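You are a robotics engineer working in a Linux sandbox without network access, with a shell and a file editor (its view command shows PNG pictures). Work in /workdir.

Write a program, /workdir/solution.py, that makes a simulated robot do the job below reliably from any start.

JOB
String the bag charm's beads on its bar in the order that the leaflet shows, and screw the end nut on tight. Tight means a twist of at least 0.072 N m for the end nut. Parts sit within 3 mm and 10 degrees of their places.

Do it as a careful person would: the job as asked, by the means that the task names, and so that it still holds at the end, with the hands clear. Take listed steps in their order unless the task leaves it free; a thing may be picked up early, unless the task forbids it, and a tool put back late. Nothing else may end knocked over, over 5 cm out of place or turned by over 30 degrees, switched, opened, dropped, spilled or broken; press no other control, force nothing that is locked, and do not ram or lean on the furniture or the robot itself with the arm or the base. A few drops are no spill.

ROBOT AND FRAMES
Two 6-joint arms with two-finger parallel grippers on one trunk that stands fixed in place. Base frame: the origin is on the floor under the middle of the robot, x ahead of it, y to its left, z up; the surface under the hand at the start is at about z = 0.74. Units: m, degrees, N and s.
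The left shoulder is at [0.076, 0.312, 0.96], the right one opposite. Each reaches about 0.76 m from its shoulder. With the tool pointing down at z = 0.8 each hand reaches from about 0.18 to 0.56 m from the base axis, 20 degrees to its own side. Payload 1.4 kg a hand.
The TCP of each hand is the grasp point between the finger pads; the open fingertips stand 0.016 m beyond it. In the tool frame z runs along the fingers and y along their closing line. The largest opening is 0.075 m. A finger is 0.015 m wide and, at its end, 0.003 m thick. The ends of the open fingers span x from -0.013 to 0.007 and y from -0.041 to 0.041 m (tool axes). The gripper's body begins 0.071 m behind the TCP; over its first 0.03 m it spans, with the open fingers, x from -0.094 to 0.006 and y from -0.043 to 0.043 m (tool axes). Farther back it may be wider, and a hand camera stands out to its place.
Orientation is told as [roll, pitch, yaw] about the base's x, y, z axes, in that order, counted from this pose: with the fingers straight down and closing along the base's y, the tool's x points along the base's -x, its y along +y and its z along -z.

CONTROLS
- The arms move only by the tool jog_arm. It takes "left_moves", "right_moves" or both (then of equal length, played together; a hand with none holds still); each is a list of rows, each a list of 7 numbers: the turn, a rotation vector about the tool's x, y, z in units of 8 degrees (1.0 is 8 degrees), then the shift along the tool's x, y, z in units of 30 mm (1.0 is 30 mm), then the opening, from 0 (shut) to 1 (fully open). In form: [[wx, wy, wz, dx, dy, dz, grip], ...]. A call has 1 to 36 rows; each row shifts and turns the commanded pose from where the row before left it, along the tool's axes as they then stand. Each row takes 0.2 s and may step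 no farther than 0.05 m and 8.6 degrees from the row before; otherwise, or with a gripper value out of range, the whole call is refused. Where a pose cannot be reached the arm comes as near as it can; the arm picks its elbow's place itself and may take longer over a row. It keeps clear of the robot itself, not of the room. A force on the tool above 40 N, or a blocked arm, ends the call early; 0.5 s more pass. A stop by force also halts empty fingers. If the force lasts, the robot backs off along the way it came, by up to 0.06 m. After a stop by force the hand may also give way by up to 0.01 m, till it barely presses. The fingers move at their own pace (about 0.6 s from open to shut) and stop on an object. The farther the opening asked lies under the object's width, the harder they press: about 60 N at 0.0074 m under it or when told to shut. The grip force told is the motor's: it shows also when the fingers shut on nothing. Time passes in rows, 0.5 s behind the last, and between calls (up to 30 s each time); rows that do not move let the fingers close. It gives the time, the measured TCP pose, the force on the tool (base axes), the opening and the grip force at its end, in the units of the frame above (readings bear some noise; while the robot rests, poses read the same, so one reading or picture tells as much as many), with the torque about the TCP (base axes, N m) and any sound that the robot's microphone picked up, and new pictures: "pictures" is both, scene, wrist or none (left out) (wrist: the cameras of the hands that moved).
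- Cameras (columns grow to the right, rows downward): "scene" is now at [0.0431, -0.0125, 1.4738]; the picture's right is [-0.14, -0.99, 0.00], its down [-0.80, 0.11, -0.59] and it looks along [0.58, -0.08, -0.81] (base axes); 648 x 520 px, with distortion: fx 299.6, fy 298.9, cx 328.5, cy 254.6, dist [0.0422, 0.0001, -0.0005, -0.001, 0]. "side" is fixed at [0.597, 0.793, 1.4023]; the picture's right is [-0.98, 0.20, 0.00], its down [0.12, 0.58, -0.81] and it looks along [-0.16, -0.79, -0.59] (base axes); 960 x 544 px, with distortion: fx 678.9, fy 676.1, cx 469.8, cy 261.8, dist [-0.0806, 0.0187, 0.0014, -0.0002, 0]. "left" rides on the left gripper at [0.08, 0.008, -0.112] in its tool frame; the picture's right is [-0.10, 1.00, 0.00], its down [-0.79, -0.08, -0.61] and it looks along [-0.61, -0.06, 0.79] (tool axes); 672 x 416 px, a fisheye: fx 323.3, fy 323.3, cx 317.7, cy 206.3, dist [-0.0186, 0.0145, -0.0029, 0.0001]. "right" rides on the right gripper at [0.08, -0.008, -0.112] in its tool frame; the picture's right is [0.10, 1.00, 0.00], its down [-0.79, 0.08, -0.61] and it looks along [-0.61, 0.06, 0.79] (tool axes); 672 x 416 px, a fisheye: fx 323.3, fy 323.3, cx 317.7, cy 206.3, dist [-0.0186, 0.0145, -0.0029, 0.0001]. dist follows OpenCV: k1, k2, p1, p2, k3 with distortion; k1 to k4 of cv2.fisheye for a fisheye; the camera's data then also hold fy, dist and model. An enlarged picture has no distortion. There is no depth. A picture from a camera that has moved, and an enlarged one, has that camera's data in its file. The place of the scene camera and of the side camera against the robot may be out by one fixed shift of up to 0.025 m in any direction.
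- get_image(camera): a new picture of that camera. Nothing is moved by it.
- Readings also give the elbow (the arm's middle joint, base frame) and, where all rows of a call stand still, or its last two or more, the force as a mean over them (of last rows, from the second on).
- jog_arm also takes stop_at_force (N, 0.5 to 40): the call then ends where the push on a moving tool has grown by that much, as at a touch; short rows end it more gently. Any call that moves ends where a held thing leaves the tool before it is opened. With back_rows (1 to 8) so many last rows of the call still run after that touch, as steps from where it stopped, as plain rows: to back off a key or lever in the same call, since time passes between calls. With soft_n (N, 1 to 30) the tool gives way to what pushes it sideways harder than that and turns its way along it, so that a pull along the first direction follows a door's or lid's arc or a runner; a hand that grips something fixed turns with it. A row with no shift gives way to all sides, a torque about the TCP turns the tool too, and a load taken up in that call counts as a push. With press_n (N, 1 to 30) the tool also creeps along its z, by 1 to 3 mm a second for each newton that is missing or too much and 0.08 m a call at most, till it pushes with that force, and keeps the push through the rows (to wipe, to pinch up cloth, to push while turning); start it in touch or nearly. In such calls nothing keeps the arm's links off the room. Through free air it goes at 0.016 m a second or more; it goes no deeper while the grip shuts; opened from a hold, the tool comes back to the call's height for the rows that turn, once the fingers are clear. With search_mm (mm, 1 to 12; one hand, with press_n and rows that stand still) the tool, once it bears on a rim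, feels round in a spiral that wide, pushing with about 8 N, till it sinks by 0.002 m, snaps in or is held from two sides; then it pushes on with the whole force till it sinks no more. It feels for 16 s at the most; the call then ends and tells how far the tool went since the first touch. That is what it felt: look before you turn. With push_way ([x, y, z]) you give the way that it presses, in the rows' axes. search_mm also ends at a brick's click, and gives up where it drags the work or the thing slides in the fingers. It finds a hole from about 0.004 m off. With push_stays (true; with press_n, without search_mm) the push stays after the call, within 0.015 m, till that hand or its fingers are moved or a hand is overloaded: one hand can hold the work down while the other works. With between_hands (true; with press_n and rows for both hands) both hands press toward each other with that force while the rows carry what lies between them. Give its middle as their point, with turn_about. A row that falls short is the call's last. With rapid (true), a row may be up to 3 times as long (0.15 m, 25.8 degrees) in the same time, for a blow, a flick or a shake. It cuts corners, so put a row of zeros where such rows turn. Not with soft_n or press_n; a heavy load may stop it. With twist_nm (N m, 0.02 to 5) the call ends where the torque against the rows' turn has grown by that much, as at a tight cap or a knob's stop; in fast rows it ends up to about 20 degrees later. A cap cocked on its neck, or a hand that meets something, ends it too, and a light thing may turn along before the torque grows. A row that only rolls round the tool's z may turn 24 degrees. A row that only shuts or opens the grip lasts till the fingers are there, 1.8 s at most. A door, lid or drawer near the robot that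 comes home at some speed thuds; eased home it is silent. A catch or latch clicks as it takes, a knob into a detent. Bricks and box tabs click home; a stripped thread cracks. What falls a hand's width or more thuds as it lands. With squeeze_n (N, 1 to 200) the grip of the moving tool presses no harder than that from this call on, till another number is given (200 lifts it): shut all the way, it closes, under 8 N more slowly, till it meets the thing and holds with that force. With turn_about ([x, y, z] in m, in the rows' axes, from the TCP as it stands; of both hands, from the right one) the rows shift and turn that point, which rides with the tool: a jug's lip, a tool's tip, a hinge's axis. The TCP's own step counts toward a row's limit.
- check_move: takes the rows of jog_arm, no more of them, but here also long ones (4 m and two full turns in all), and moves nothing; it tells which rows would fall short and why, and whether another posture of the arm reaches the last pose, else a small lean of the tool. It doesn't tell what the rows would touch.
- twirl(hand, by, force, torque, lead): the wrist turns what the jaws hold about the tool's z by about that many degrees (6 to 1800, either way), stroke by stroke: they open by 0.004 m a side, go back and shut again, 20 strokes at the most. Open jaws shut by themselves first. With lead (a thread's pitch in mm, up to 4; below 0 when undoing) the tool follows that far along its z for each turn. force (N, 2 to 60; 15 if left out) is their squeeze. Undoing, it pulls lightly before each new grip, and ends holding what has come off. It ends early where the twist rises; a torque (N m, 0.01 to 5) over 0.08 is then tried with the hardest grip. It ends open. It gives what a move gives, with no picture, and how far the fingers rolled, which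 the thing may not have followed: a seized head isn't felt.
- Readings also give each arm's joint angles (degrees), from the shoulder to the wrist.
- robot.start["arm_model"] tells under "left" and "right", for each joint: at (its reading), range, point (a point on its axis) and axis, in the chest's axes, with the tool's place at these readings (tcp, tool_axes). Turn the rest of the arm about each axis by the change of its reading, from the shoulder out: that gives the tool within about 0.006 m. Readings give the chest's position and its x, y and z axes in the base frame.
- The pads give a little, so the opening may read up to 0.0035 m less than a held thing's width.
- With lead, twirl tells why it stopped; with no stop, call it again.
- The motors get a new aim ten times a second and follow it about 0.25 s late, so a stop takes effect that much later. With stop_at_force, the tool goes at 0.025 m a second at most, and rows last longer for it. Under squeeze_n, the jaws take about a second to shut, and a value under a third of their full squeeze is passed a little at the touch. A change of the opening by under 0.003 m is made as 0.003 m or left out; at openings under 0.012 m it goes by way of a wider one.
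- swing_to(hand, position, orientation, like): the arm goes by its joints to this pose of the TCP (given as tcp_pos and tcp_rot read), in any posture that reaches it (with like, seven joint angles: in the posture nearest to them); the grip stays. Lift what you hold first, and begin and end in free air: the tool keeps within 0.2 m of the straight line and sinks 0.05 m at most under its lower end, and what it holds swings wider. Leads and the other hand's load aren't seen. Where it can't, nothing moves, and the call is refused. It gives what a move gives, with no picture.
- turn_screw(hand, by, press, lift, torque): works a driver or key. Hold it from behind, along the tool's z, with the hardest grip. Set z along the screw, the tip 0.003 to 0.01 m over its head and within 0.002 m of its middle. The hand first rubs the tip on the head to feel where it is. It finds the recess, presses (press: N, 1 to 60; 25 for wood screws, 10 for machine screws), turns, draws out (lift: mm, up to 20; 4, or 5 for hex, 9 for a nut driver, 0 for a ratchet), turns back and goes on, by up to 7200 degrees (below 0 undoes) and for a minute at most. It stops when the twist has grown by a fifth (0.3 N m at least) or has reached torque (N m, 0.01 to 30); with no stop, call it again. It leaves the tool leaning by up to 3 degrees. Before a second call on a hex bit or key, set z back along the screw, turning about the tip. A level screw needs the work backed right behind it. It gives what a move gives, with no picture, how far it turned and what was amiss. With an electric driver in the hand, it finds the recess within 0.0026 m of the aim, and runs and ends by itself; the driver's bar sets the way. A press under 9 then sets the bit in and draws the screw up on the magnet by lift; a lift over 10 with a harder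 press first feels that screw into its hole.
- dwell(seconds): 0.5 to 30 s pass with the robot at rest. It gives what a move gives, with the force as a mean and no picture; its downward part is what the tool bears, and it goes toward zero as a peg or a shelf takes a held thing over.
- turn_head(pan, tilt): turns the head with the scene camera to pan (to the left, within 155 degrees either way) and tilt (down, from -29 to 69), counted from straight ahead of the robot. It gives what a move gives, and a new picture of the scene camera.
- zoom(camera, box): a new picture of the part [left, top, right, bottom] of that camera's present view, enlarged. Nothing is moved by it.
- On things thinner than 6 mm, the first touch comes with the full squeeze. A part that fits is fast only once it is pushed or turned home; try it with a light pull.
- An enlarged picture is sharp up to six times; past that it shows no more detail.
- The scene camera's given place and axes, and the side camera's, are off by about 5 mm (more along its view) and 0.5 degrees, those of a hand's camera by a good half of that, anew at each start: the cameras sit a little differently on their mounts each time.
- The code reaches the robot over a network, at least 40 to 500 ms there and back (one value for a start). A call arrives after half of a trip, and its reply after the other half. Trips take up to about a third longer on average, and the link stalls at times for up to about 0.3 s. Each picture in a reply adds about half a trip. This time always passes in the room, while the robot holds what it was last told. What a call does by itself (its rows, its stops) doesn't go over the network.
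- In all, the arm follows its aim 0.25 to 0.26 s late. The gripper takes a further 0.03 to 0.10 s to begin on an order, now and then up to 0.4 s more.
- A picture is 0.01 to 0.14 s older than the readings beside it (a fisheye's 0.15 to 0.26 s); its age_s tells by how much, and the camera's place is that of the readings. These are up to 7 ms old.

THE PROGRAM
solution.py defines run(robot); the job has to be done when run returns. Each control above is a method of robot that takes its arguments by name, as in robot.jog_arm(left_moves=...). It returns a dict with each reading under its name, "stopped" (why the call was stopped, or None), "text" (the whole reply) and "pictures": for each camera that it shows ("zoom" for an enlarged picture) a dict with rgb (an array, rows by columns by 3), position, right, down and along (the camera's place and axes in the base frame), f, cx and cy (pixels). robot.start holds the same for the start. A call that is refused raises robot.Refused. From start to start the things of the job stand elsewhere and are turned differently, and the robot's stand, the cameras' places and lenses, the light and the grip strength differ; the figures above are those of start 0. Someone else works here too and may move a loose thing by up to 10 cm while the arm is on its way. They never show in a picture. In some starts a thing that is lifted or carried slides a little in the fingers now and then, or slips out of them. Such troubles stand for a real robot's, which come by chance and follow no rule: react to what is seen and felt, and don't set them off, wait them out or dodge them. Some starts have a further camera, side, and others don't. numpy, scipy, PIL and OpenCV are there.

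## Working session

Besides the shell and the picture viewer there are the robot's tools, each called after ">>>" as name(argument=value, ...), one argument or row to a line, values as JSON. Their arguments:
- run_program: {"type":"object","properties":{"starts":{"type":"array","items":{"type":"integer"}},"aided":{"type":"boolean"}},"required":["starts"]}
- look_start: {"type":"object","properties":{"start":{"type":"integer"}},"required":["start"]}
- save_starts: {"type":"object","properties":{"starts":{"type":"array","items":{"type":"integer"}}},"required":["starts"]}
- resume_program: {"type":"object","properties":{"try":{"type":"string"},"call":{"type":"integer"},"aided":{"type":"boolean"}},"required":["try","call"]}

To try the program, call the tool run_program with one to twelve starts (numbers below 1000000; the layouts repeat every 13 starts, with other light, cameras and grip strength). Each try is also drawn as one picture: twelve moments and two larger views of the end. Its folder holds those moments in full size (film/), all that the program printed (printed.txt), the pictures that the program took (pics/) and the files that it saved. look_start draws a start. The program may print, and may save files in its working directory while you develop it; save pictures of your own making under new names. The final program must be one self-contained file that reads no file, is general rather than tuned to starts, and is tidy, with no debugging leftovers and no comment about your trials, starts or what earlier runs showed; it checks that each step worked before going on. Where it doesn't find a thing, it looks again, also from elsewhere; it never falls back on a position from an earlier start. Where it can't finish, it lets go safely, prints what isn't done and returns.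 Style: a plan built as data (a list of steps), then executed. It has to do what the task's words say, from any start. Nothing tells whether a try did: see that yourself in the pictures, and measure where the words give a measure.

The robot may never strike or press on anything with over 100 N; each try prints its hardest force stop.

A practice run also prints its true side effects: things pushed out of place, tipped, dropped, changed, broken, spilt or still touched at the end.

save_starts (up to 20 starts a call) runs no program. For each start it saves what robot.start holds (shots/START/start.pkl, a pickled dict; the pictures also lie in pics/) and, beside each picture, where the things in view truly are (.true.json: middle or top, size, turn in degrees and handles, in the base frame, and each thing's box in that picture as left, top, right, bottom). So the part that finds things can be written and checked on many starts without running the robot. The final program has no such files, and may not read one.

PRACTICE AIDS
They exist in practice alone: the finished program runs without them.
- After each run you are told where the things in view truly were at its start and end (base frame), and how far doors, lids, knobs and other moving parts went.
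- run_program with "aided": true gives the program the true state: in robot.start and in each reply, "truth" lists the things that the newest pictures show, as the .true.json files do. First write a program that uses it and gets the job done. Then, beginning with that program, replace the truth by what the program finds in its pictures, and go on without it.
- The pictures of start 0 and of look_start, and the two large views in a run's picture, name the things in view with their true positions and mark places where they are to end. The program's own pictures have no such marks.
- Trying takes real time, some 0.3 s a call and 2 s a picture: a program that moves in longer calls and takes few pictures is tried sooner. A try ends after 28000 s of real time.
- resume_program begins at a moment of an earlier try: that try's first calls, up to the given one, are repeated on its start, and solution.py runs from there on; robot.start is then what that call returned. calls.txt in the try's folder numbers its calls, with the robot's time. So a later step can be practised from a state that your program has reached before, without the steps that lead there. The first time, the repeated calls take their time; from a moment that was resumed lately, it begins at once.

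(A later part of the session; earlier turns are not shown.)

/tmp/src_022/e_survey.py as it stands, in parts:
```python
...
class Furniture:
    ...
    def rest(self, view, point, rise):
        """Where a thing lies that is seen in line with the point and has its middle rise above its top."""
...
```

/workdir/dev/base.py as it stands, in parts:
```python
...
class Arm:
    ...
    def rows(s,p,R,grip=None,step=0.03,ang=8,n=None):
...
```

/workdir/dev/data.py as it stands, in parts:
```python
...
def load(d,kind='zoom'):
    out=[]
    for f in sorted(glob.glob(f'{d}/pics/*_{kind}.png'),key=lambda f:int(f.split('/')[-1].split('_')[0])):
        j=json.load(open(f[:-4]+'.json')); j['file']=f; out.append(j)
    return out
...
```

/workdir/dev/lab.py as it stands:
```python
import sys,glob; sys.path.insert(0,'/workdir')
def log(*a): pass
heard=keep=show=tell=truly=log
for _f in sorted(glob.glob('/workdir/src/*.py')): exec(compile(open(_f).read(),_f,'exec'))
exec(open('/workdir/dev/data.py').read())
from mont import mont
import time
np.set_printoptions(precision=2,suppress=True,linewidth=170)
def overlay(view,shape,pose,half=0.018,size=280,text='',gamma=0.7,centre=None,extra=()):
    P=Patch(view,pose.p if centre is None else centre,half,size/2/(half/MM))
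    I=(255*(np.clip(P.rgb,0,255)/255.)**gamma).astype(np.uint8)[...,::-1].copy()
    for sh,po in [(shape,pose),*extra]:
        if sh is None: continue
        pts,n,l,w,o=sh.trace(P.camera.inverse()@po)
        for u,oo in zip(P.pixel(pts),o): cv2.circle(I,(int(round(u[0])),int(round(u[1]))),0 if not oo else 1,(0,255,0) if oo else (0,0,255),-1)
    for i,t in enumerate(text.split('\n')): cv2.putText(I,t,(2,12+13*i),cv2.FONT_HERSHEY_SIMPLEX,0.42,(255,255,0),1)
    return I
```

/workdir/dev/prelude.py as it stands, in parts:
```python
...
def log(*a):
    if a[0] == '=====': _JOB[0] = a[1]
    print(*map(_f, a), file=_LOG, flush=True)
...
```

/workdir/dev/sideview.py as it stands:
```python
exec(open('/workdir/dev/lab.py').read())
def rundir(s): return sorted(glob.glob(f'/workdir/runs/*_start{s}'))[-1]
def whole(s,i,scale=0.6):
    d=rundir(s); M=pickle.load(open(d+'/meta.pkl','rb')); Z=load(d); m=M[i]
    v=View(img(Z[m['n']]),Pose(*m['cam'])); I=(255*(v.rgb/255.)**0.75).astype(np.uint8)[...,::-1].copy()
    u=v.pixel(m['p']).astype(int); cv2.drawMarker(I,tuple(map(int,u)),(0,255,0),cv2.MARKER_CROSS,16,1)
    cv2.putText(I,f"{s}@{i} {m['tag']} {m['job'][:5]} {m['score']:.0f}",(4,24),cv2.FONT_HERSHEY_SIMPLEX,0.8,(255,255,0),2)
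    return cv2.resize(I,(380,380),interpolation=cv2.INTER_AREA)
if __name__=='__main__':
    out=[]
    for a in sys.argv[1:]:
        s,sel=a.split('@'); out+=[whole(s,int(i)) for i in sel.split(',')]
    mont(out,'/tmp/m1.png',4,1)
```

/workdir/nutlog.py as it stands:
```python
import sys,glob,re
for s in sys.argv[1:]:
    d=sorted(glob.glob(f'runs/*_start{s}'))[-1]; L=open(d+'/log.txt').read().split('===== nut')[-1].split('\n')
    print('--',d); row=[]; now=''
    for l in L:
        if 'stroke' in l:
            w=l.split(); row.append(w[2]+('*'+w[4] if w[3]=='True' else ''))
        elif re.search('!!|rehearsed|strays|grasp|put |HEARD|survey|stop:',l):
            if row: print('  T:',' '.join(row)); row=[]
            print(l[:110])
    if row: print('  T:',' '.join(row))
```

View /tmp/m1.png

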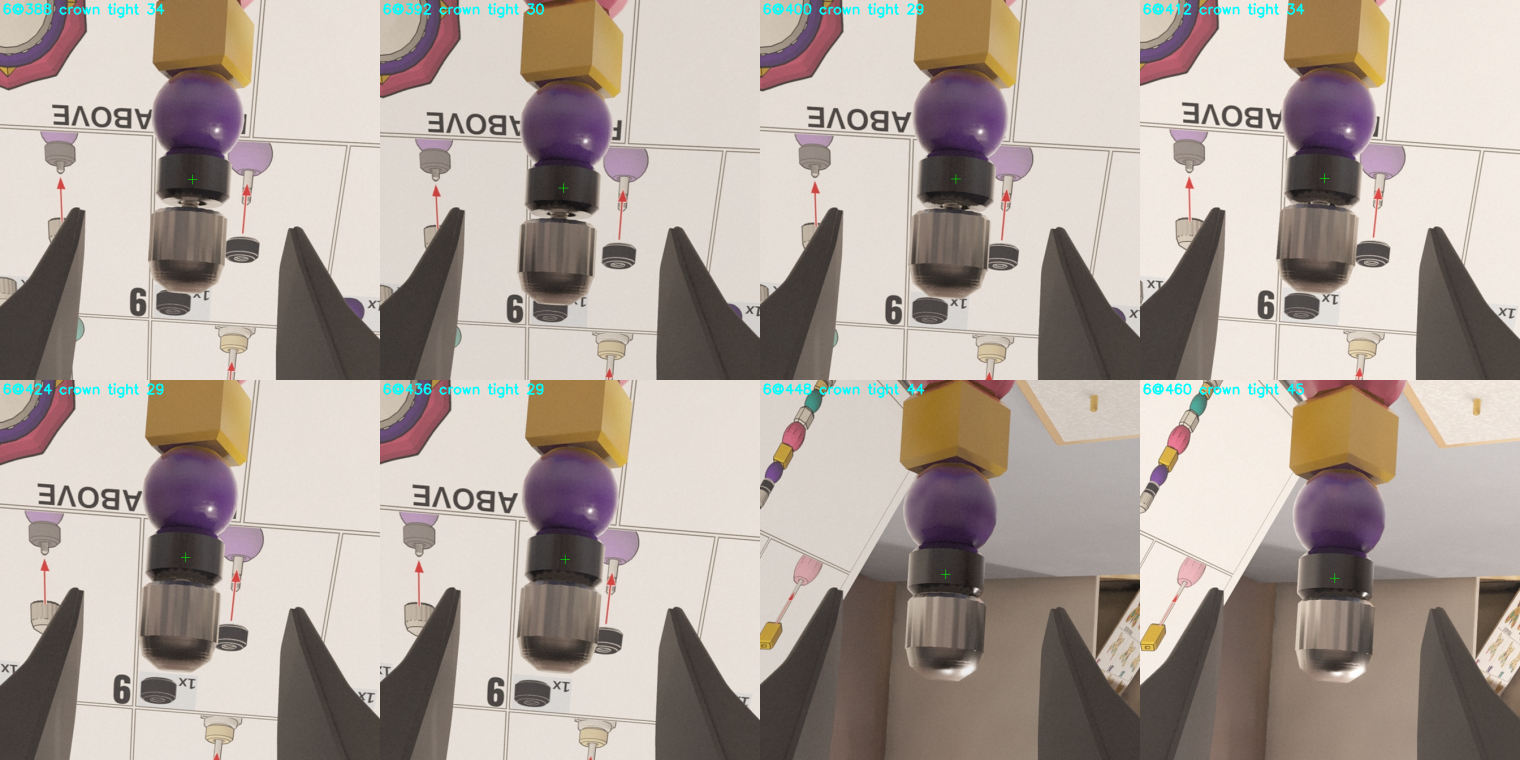

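```bash
cd /workdir && cat > /tmp/tr.py <<'E'
import sys,glob,re,numpy as np
np.set_printoptions(precision=0,suppress=True,linewidth=200)
for d in sorted(glob.glob('runs/'+sys.argv[1]+'_*')):
    t=open(d+'/log.txt').read()
    if '===== nut' not in t: continue
    L=t.split('===== nut')[-1].split('\n'); now=None; rest=None; rows=[]
    for l in L:
        n=[float(x) for x in re.findall(r'-?\d+\.?\d*',l)]
        if 'strays' in l: st=-np.array(n[:3])
        if l.startswith('  now T'): now=n
        if re.match(r'   \d+ nut',l): rest=n[-4:]
        if l.startswith(' stroke'): rows.append((np.array(n[-3:])-n[-6:-3],np.array(now[:3])-rest[:3],now[3]))
    print(d[-7:],'rehearsed',st)
    print('   diff',*[r[0] for r in rows[::4]]); print('   moved',*[r[1] for r in rows[::4]],'max tilt',max(r[2] for r in rows))
E
python /tmp/tr.py 023; python nutlog.py 4
```

```text
_start0 rehearsed [-5. -4. -2.]
   diff [-3. -1. -0.] [-0. -4. -6.] [-2. -5. -7.] [-3. -4. -7.] [-2. -5. -8.] [-2. -4. -8.] [-1. -5. -5.] [-2. -4. -5.]
   moved [ 2. -4.  0.] [-1. -1.  0.] [0. 0. 0.] [-1.  0.  0.] [0. 0. 0.] [-1.  0.  0.] [-1. -1.  0.] [-2.  0.  0.] max tilt 2.0
_start1 rehearsed [ 2. -6.  1.]
   diff [ 1. -5.  1.] [ -2.  -5. -11.] [-5. -3. -7.] [-3. -6. -8.] [-6. -6. -8.] [-6. -6. -6.] [-4. -6. -6.]
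   moved [ 2. -1.  0.] [1. 3. 0.] [1. 4. 0.] [0. 2. 0.] [0. 5. 0.] [-1.  4.  0.] [1. 5. 1.] max tilt 3.0
start12 rehearsed [ 6. -1.  6.]
   diff [5. 0. 7.] [ 4. -3.  1.] [ 2. -3. -0.] [ 3. -2. -0.] [ 3. -2. -1.] [ 2. -4. -1.] [ 2. -3.  0.]
   moved [ 4. -5.  0.] [ 1. -3.  0.] [ 1. -2.  0.] [-1. -2.  0.] [ 0. -4.  0.] [ 1. -3.  0.] [ 0. -2.  0.] max tilt 3.0
_start4 rehearsed [ 0.  2. -1.]
   diff [0. 2. 2.] [-6.  0. -5.] [-6.  0. -4.] [-4.  1. -5.] [-5.  0. -6.] [-8.  2. -3.] [-4.  1. -4.] [-8.  1. -4.] [-8.  2. -3.] [-7.  3. -1.]
   moved [ 5. -1.  0.] [6. 2. 1.] [5. 3. 0.] [6. 3. 1.] [5. 2. 0.] [5. 4. 1.] [5. 2. 1.] [-1.  2.  0.] [5. 4. 0.] [1. 4. 0.] max tilt 3.0
_start5 rehearsed [ 1.  8. -9.]
   diff [ 1.  5. -7.] [  8.  -6. -12.] [ 11.  -8. -14.] [  8.  -7. -13.] [  8. -10. -16.] [  7.  -9. -13.] [  8.  -7. -16.] [  9. -14. -16.]
   moved [5. 4. 0.] [3. 4. 0.] [4. 2. 0.] [4. 2. 0.] [5. 2. 0.] [2. 4. 1.] [4. 2. 0.] [2. 2. 1.] max tilt 3.0
_start6 rehearsed [-1.  0. -2.]
   diff [-2.  2.  2.] [-1. -0. -5.] [-0. -0. -7.] [ 4. -1. -9.] [ 12.  -2. -13.] [ 20.  -6. -18.] [ 21. -10. -23.] [ 21. -13. -30.]
   moved [ 4. -2.  0.] [ 0. -1.  0.] [ 1. -1.  0.] [1. 0. 0.] [7. 0. 0.] [8. 0. 1.] [11. -1.  0.] [12. -1.  1.] max tilt 5.0
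_start9 rehearsed [12. -3.  4.]
   diff [ 9. -4.  3.] [  1. -12.  -4.] [ -0. -10.  -8.] [ 2. -8. -6.] [ -0. -10.  -4.] [ -1. -12.  -6.] [  0. -10.  -6.]
   moved [5. 4. 0.] [-3.  5.  0.] [-1.  5.  0.] [1. 5. 1.] [2. 5. 0.] [-1.  5.  0.] [-1.  6.  1.] max tilt 3.0
-- runs/023_start4
 grasp right 67.36 45 0 -3 1.36 False
 grasp right 60.71 45 2 0 -0.69 False
  put [ 0.4 -0.1  0.7] 108 -33
 grasp left -48 40 0 0 0.04 True
 grasp left -48 40 0 0 -1.46 True
  strays [-0.4 -2.3  0.8] T[551, 150, 926]|1
  T: 0 0.03 0.01 0.01 0.02 0.05 0.01 0 0.04 0 0.04 0.02 0.02 0.01 -0.01 -0.01 0.03 -0.01 -0.01 0.06 0.02 0.02 0.05 0.06 0.02 0.02
  stop: stopped in row 12 (left hand): the torque grew by the amount asked; the commanded pose is now the meas
  T: -0.04*83.41 0.07
  stop: stopped in row 2 (left hand): the torque grew by the amount asked; the commanded pose is now the measu
  T: -0.03*9.34 0.06
  stop: stopped in row 3 (left hand): the torque grew by the amount asked; the commanded pose is now the measu
  T: -0.04*24.77 0.05 0.06
  stop: stopped in row 2 (left hand): the torque grew by the amount asked; the commanded pose is now the measu
  T: -0.12*10.95 0.09
  stop: stopped in row 2 (left hand): the torque grew by the amount asked; the commanded pose is now the measu
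  T: -0.07*9.64 0.08
  stop: stopped in row 10 (left hand): the torque grew by the amount asked; the commanded pose is now the meas
  T: -0.03*69.51 0.29
```

```bash
cd /workdir && sed -n '/===== nut/,$p' runs/023_start4/log.txt | grep -E 'stroke|now|stop' | cut -c1-100 | tail -34; ls runs/023_start4; tail -12 runs/023_start4/calls.txt | cut -c1-200; cat runs/023_start4/printed.txt | head
```

```text
  now T[556, 159, 891]|3
 stroke 5.94 0.02 False 89.96 [ 2.2 -0.7  6.3 -1.5  0.8  0.8]
  stop: stopped in row 12 (left hand): the torque grew by the amount asked; the commanded pose is no
  now T[554, 161, 891]|3
 stroke 6.15 -0.04 True 83.41 [ 2.2 -0.4  4.3 -1.5  0.8  0.8]
  now T[550, 159, 890]|2
 stroke 6.24 0.07 False 38.03 [ 3.1  0.5  5.8 -1.5  0.8  0.8]
  stop: stopped in row 2 (left hand): the torque grew by the amount asked; the commanded pose is now
  now T[549, 157, 890]|1
 stroke 6.24 -0.03 True 9.34 [ 6.6  0.1  4.9 -1.5  0.8  0.8]
  now T[550, 159, 890]|2
 stroke 6.32 0.06 False 38.02 [ 6.3 -0.9  4.  -1.5  0.8  0.8]
  stop: stopped in row 3 (left hand): the torque grew by the amount asked; the commanded pose is now
  now T[550, 159, 891]|1
 stroke 6.37 -0.04 True 24.77 [ 6.2 -1.9  4.3 -1.5  0.8  0.8]
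  now T[550, 159, 891]|2
 stroke 6.45 0.05 False 38.01 [ 6.4 -1.5  3.9 -1.5  0.8  0.8]
  now T[555, 159, 890]|3
 stroke 6.68 0.06 False 89.96 [ 5.4 -1.1  3.4 -2.2  1.1  0.8]
  stop: stopped in row 2 (left hand): the torque grew by the amount asked; the commanded pose is now
  now T[549, 156, 890]|1
 stroke 6.69 -0.12 True 10.95 [ 4.9 -1.   2.7 -2.2  1.1  0.8]
  now T[550, 158, 890]|1
 stroke 6.77 0.09 False 37.96 [ 0.6 -0.4  4.1 -2.2  1.1  0.8]
  stop: stopped in row 2 (left hand): the torque grew by the amount asked; the commanded pose is now
  now T[549, 157, 890]|1
 stroke 6.78 -0.07 True 9.64 [ 0.3 -0.7  3.5 -2.2  1.1  0.8]
  now T[551, 159, 890]|2
 stroke 6.86 0.08 False 38.01 [ 4.9 -1.7  2.3 -2.2  1.1  0.8]
  stop: stopped in row 10 (left hand): the torque grew by the amount asked; the commanded pose is no
  now T[551, 162, 890]|3
 stroke 7.03 -0.03 True 69.51 [ 5.3 -1.8  2.5 -2.2  1.1  0.8]
  now T[550, 159, 890]|2
 stroke 7.11 0.29 False 38.04 [ 5.5 -1.7  2.9 -2.2  1.1  0.8]
calls.txt
film
film.png
ims.pkl
log.txt
meta.pkl
pics
printed.txt
solution.py
1155 2020.1 s zoom
1156 2023.6 s jog_arm
1157 2025.2 s jog_arm
1158 2025.5 s zoom
1159 2027.8 s jog_arm
1160 2030.0 s jog_arm
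1161 2030.3 s get_image
1162 2031.8 s jog_arm
1163 2032.1 s zoom
1164 2033.6 s jog_arm
1165 2035.8 s jog_arm
1166 2040.0 s jog_arm
Trying to string the teal round bead: the hand's camera does not show the bar's tip.
Trying to string the yellow cube bead: the yellow cube bead would not settle over the bar.
Trying to string the purple round bead: the purple round bead does not go over the tip.
The charm is finished.
```

```bash
cd /workdir && cat runs/0*/log.txt 2>/dev/null | grep -E '^!!|stop:' | sed -E 's/[0-9]+(\.[0-9]+)?/N/g; s/(black|gold|green|pink|purple|red|teal|white|yellow) [a-z]+ bead/BEAD/; s/left|right/SIDE/' | cut -c1-120 | sort | uniq -c | sort -rn | head -40; ls runs | wc -l; cat > /tmp/gap.py <<'E'
import sys,glob,re,numpy as np
for d in sorted(glob.glob('runs/'+sys.argv[1]+'_*')):
    L=open(d+'/log.txt').read().split('\n'); g=[]
    for a,b in zip(L,L[1:]):
        if ' crown ' in a and ' nut ' in b:
            f=lambda l:[float(x) for x in re.findall(r'-?\d+\.?\d*',l.split('[')[1])][2]
            g.append(round(f(b)-f(a)+3,1))
    print(d[-7:],g[:3],g[20:23],g[-14:])
E
python /tmp/gap.py 023
```

```text
     24   stop: stopped in row N (SIDE hand): the torque grew by the amount asked; the commanded pose is now the measured one
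     10 !! the hand's camera does not show the bar's tip
      6 !! the fingers would not settle around the end nut
      6 !! the BEAD is not where it was seen
      5 !! the SIDE camera does not show the end nut
      5 !! the SIDE camera does not show the BEAD
      4 !! the end nut was not found
      3 !! the fingers could not get down around the end nut
      3 !! the SIDE arm fell short by N mm
      2 !! the hand cannot hold the BEAD upSIDE over the bar
      2 !! the end nut would not stand upSIDE
      2 !! the end nut would not settle over the bar
      2 !! the BEAD would not settle over the bar
      2 !! no hand can take the end nut where it lies
      1 !! the other hand's camera does not show the SIDE fingers
      1 !! the hand's camera does not show the beads under the end nut
      1 !! the fingers missed the end nut
      1 !! the fingers could not get down around the BEAD
      1 !! the end nut is not where it was seen
      1 !! the SIDE arm stopped: stopped in row N (left hand): the held thing left the tool; the commanded pose is now the measu
      1 !! the SIDE arm stopped in row N (left hand): the held thing left the tool
      1 !! the SIDE arm stopped in row N (left hand): the force on the tool passed its limit at N N (the readings are from after
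      1 !! the BEAD lies askew in the hand
      1 !! the BEAD does not go over the tip
      1   stop: stopped in row N (SIDE hand): the held thing left the tool; the commanded pose is now the measured one
      1   stop: stopped in row N (SIDE hand): the force on the tool passed its limit at N N (the readings are from after the sto
66
_start0 [4.8, 4.5, 4.5] [3.0, 2.9, 2.8] [1.1, 1.0, 0.9, 0.9, 1.0, 1.0, 1.0, 0.7, 0.8, 1.0, 1.2, 0.9, 0.6, 1.0]
_start1 [4.0, 4.9, 4.4] [2.9, 2.5, 3.0] [1.0, 1.3, 0.4, 0.9, 1.2, 0.3, 1.0, 0.1, 0.9, 0.2, 0.9, 0.6, 1.0, 0.4]
start10 [] [] []
start12 [4.3, 4.3, 4.4] [2.8, 2.5, 2.8] [1.4, 1.0, 1.0, 0.7, 1.0, 0.6, 0.8, 0.5, 0.8, 0.6, 0.8, 0.9, 0.9, 0.7]
_start4 [4.2, 4.3, 4.2] [2.8, 2.7, 2.7] [1.0, 0.9, 0.6, 0.6, 0.5, 0.6, 0.7, 0.6, 0.6, 0.6, 0.9, 1.3, 0.8, 0.6]
_start5 [4.3, 4.0, 4.1] [2.6, 3.1, 2.5] [1.4, 0.2, 1.0, 1.1, 1.0, 0.2, 0.2, 0.6, 1.3, 0.2, 1.3, 0.2, 1.1, 0.8]
_start6 [4.1, 4.0, 3.9] [2.6, 2.3, 2.4] [1.5, 0.2, 1.9, 0.1, 1.3, 0.0, 1.1, 0.0, 1.5, 0.1, 0.2, 0.4, 0.1, 0.3]
_start9 [4.4, 4.0, 4.8] [2.9, 3.4, 2.9] [0.9, 1.4, 0.4, 1.2, 0.8, 1.1, 0.6, 0.9, 0.5, 0.9, 0.8, 1.0, 0.9, 0.3]
```

```bash
cd /workdir && cat > /tmp/zt.py <<'E'
import sys,glob,re,numpy as np
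for d in sorted(glob.glob('runs/'+sys.argv[1]+'_*')):
    L=open(d+'/log.txt').read().split('\n'); z=None; last=None; out=[]; end=[]
    for l in L:
        if re.match(r'   \d+ nut',l) and 'T[' in l: z=int(re.findall(r'(\d+)\]\|',l)[0])
        if l.startswith(' stroke'):
            w=l.split(); end.append(w[1]+':'+w[2]+'*'*(w[3]=='True'))
            if z!=last: out.append(f'{z}@{w[1]}'); last=z
    print(d[-7:],*out,'|',*end[-3:])
E
python /tmp/zt.py 023; python /tmp/zt.py 022;  python - <<'E'
import json,glob
f=sorted(glob.glob('/workdir/shots/4/pics/*scene.true.json'))[0]
for t in json.load(open(f)): 
    if 'nut' in t['name'] or 'jig' in t['name'] or 'bar' in t['name']: print(t)
E
```

```text
_start0 894@0.22 893@1.42 892@2.82 891@4.22 890@5.62 | 6.02:0.04 6.11:0* 6.2:0.19
_start1 894@0.25 893@1.39 892@2.76 891@4.35 890@5.72 | 5.95:0.05 6.1:0.02* 6.19:0.15
start10 |
start12 894@0.25 893@1.39 892@2.76 891@4.12 890@5.72 | 5.95:0.01 6.09:-0.01* 6.17:0.24
_start4 894@0.25 893@1.39 892@2.75 891@4.12 890@5.49 | 6.86:0.08 7.03:-0.03* 7.11:0.29
_start5 894@0.22 893@1.42 892@2.82 891@4.22 890@5.63 | 6.03:0.06 6.1:-0.01* 6.18:0.17
_start6 894@0.22 893@1.42 892@2.82 891@4.22 890@5.82 | 6.02:0.07 6.24:-0.1* 6.33:0.21
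_start9 894@0.25 893@1.39 892@2.76 891@4.35 890@5.71 | 5.94:0.04 6.11:-0.03* 6.2:0.21
_start1 894@0.25 893@1.39 892@2.76 891@4.35 890@5.72 | 5.95:0.03 6.09:-0.01* 6.17:0.18
start10 894@0.25 893@1.39 892@2.75 891@4.12 890@5.49 | 5.94:0.1 5.98:-0.08* 6.07:0.21
start11 894@0.25 893@1.39 892@2.76 891@4.35 890@5.72 | 5.95:0.04 6.06:-0.02* 6.14:0.19
start12 894@0.25 893@1.39 892@2.76 891@4.12 890@5.72 | 5.94:0.01 6.09:-0.02* 6.18:0.22
_start2 894@0.25 893@1.39 892@2.76 891@4.35 890@5.72 | 5.95:0.03 6.11:-0.05* 6.19:0.2
_start4 894@0.25 893@1.39 892@2.76 891@4.12 | 4.8:0.04 5.03:0.06 5.26:0.07
_start5 894@0.22 893@1.42 892@2.82 891@4.22 890@5.82 | 6.02:0.08 6.13:-0.03* 6.21:0.2
_start6 894@0.22 893@1.42 892@2.82 891@4.22 890@5.62 | 6.02:0.05 6.09:-0.01* 6.18:0.14
_start8 894@0.22 893@1.42 892@2.82 891@4.22 890@5.62 | 6.23:0.12 6.24:-0.07* 6.32:0.23
_start9 894@0.25 893@1.39 892@2.76 891@4.35 890@5.72 | 5.95:0.02 6.1:-0.03* 6.19:0.16Traceback (most recent call last):
  File "<stdin>", line 4, in <module>
TypeError: string indices must be integers, not 'str'
```

```bash
cd /workdir && ls runs/023_start4/pics | tail -8; ls runs/023_start4/film; python - <<'E'
import json,glob
f=sorted(glob.glob('/workdir/shots/4/pics/*scene.true.json'))[0]
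j=json.load(open(f)); print(j.keys())
for t in j.get('things',[]): 
    if 'nut' in t['name'] or 'jig' in t['name'] or 'bar' in t['name']: print(t)
E
grep -E ' nut ' runs/023_start4/log.txt | tail -32 | cut -c1-70 | awk '{printf "%s%s", $0, (NR%2?" | ":"\n")}'; python dev/sideview.py $(grep -E '^   [0-9]+ nut ' runs/023_start4/log.txt | tail -30 | awk 'BEGIN{printf "4@"} NR%4==1{printf "%s%s",s,$1; s=","}')
```

```text
990_scene.json
990_scene.png
992_zoom.json
992_zoom.png
995_zoom.json
995_zoom.png
998_scene.json
998_scene.png
00_0s.png
01_250s.png
02_614s.png
03_1206s.png
04_1509s.png
05_1601s.png
06_1722s.png
07_1804s.png
08_1889s.png
09_1955s.png
10_1991s.png
11_2040s.png
dict_keys(['time_s', 'things'])
{'name': 'end nut', 'centre': [0.468, -0.097, 0.748], 'size': [0.016, 0.016, 0.017], 'yaw': 150.0, 'tilt': 87, 'foot_top_z': [0.737, 0.759], 'box': [424, 324, 430, 331]}
   749 nut 29/0.55 [ 3.4 -0.9 -2.5] T[550, 155, 890]|0 |    751 nut 30/0.59 [-4.   0.3  1.8] T[550, 155, 890]|0
   753 nut 28/0.54 [ 4.1  0.1 -0.4] T[550, 155, 890]|0 |    755 nut 28/0.56 [ 2.  -0.3 -0.2] T[550, 155, 890]|0
   757 nut 28/0.56 [ 0.9 -2.1 -1.1] T[550, 155, 890]|0 |    759 nut 27/0.54 [-6.4 -0.9 -0.2] T[550, 155, 890]|0
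   761 nut 27/0.53 [ 4.4 -0.8 -1.7] T[550, 155, 890]|0 |    763 nut 30/0.57 [2.9 0.8 1.4] T[550, 155, 890]|0
   765 nut 37/0.72 [-4.  -1.2  2.8] T[550, 155, 890]|0 |    767 nut 33/0.62 [-4.1 -0.4  1.6] T[550, 155, 890]|0
   769 nut 29/0.57 [ 3.2 -0.5 -1.8] T[550, 155, 890]|0 |    771 nut 34/0.64 [ 1.5 -0.8  1. ] T[550, 155, 890]|0
   773 nut 35/0.68 [-6.4 -0.8  1.7] T[550, 155, 890]|0 |    775 nut 32/0.60 [ 0.7  0.9 -0.8] T[550, 155, 890]|0
   777 nut 36/0.70 [-6.6 -0.4 -2.2] T[550, 155, 890]|0 |    779 nut 30/0.58 [-2.   0.6 -1.5] T[550, 155, 890]|0
   781 nut 28/0.56 [1.2 0.1 1.4] T[550, 155, 890]|0 |    783 nut 30/0.63 [-1.2  0.6 -0.1] T[550, 155, 890]|0
   785 nut 25/0.50 [-1.2  0.3 -1.7] T[550, 155, 890]|0 |    787 nut 27/0.53 [ 1.7 -1.7 -3.4] T[550, 155, 890]|0
   789 nut 34/0.65 [-5.1  0.8  1.7] T[550, 155, 890]|0 |    791 nut 35/0.65 [-1.2 -0.2  0.3] T[550, 155, 890]|0
   793 nut 36/0.71 [-2.  -1.5 -0.4] T[550, 155, 890]|0 |    795 nut 34/0.61 [-0.8 -0.8 -1.4] T[550, 155, 890]|0
   797 nut 26/0.51 [ 5.2 -2.3 -2.6] T[550, 155, 890]|0 |    799 nut 28/0.56 [ 5.5 -1.2 -2.4] T[550, 155, 890]|0
   801 nut 27/0.56 [ 1.2 -0.4  1.4] T[550, 155, 890]|0 |    803 nut 34/0.70 [-3.2  0.6  1.7] T[550, 155, 890]|0
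   805 nut 30/0.57 [ 0.9 -0.3  0.6] T[550, 155, 890]|0 |    807 nut 30/0.66 [-1.1 -6.1  0.7] T[550, 155, 890]|0
   809 nut 26/0.53 [0.5 0.4 1. ] T[550, 155, 890]|0 |    811 nut 36/0.72 [-4.2 -1.   0.8] T[550, 155, 890]|0
```

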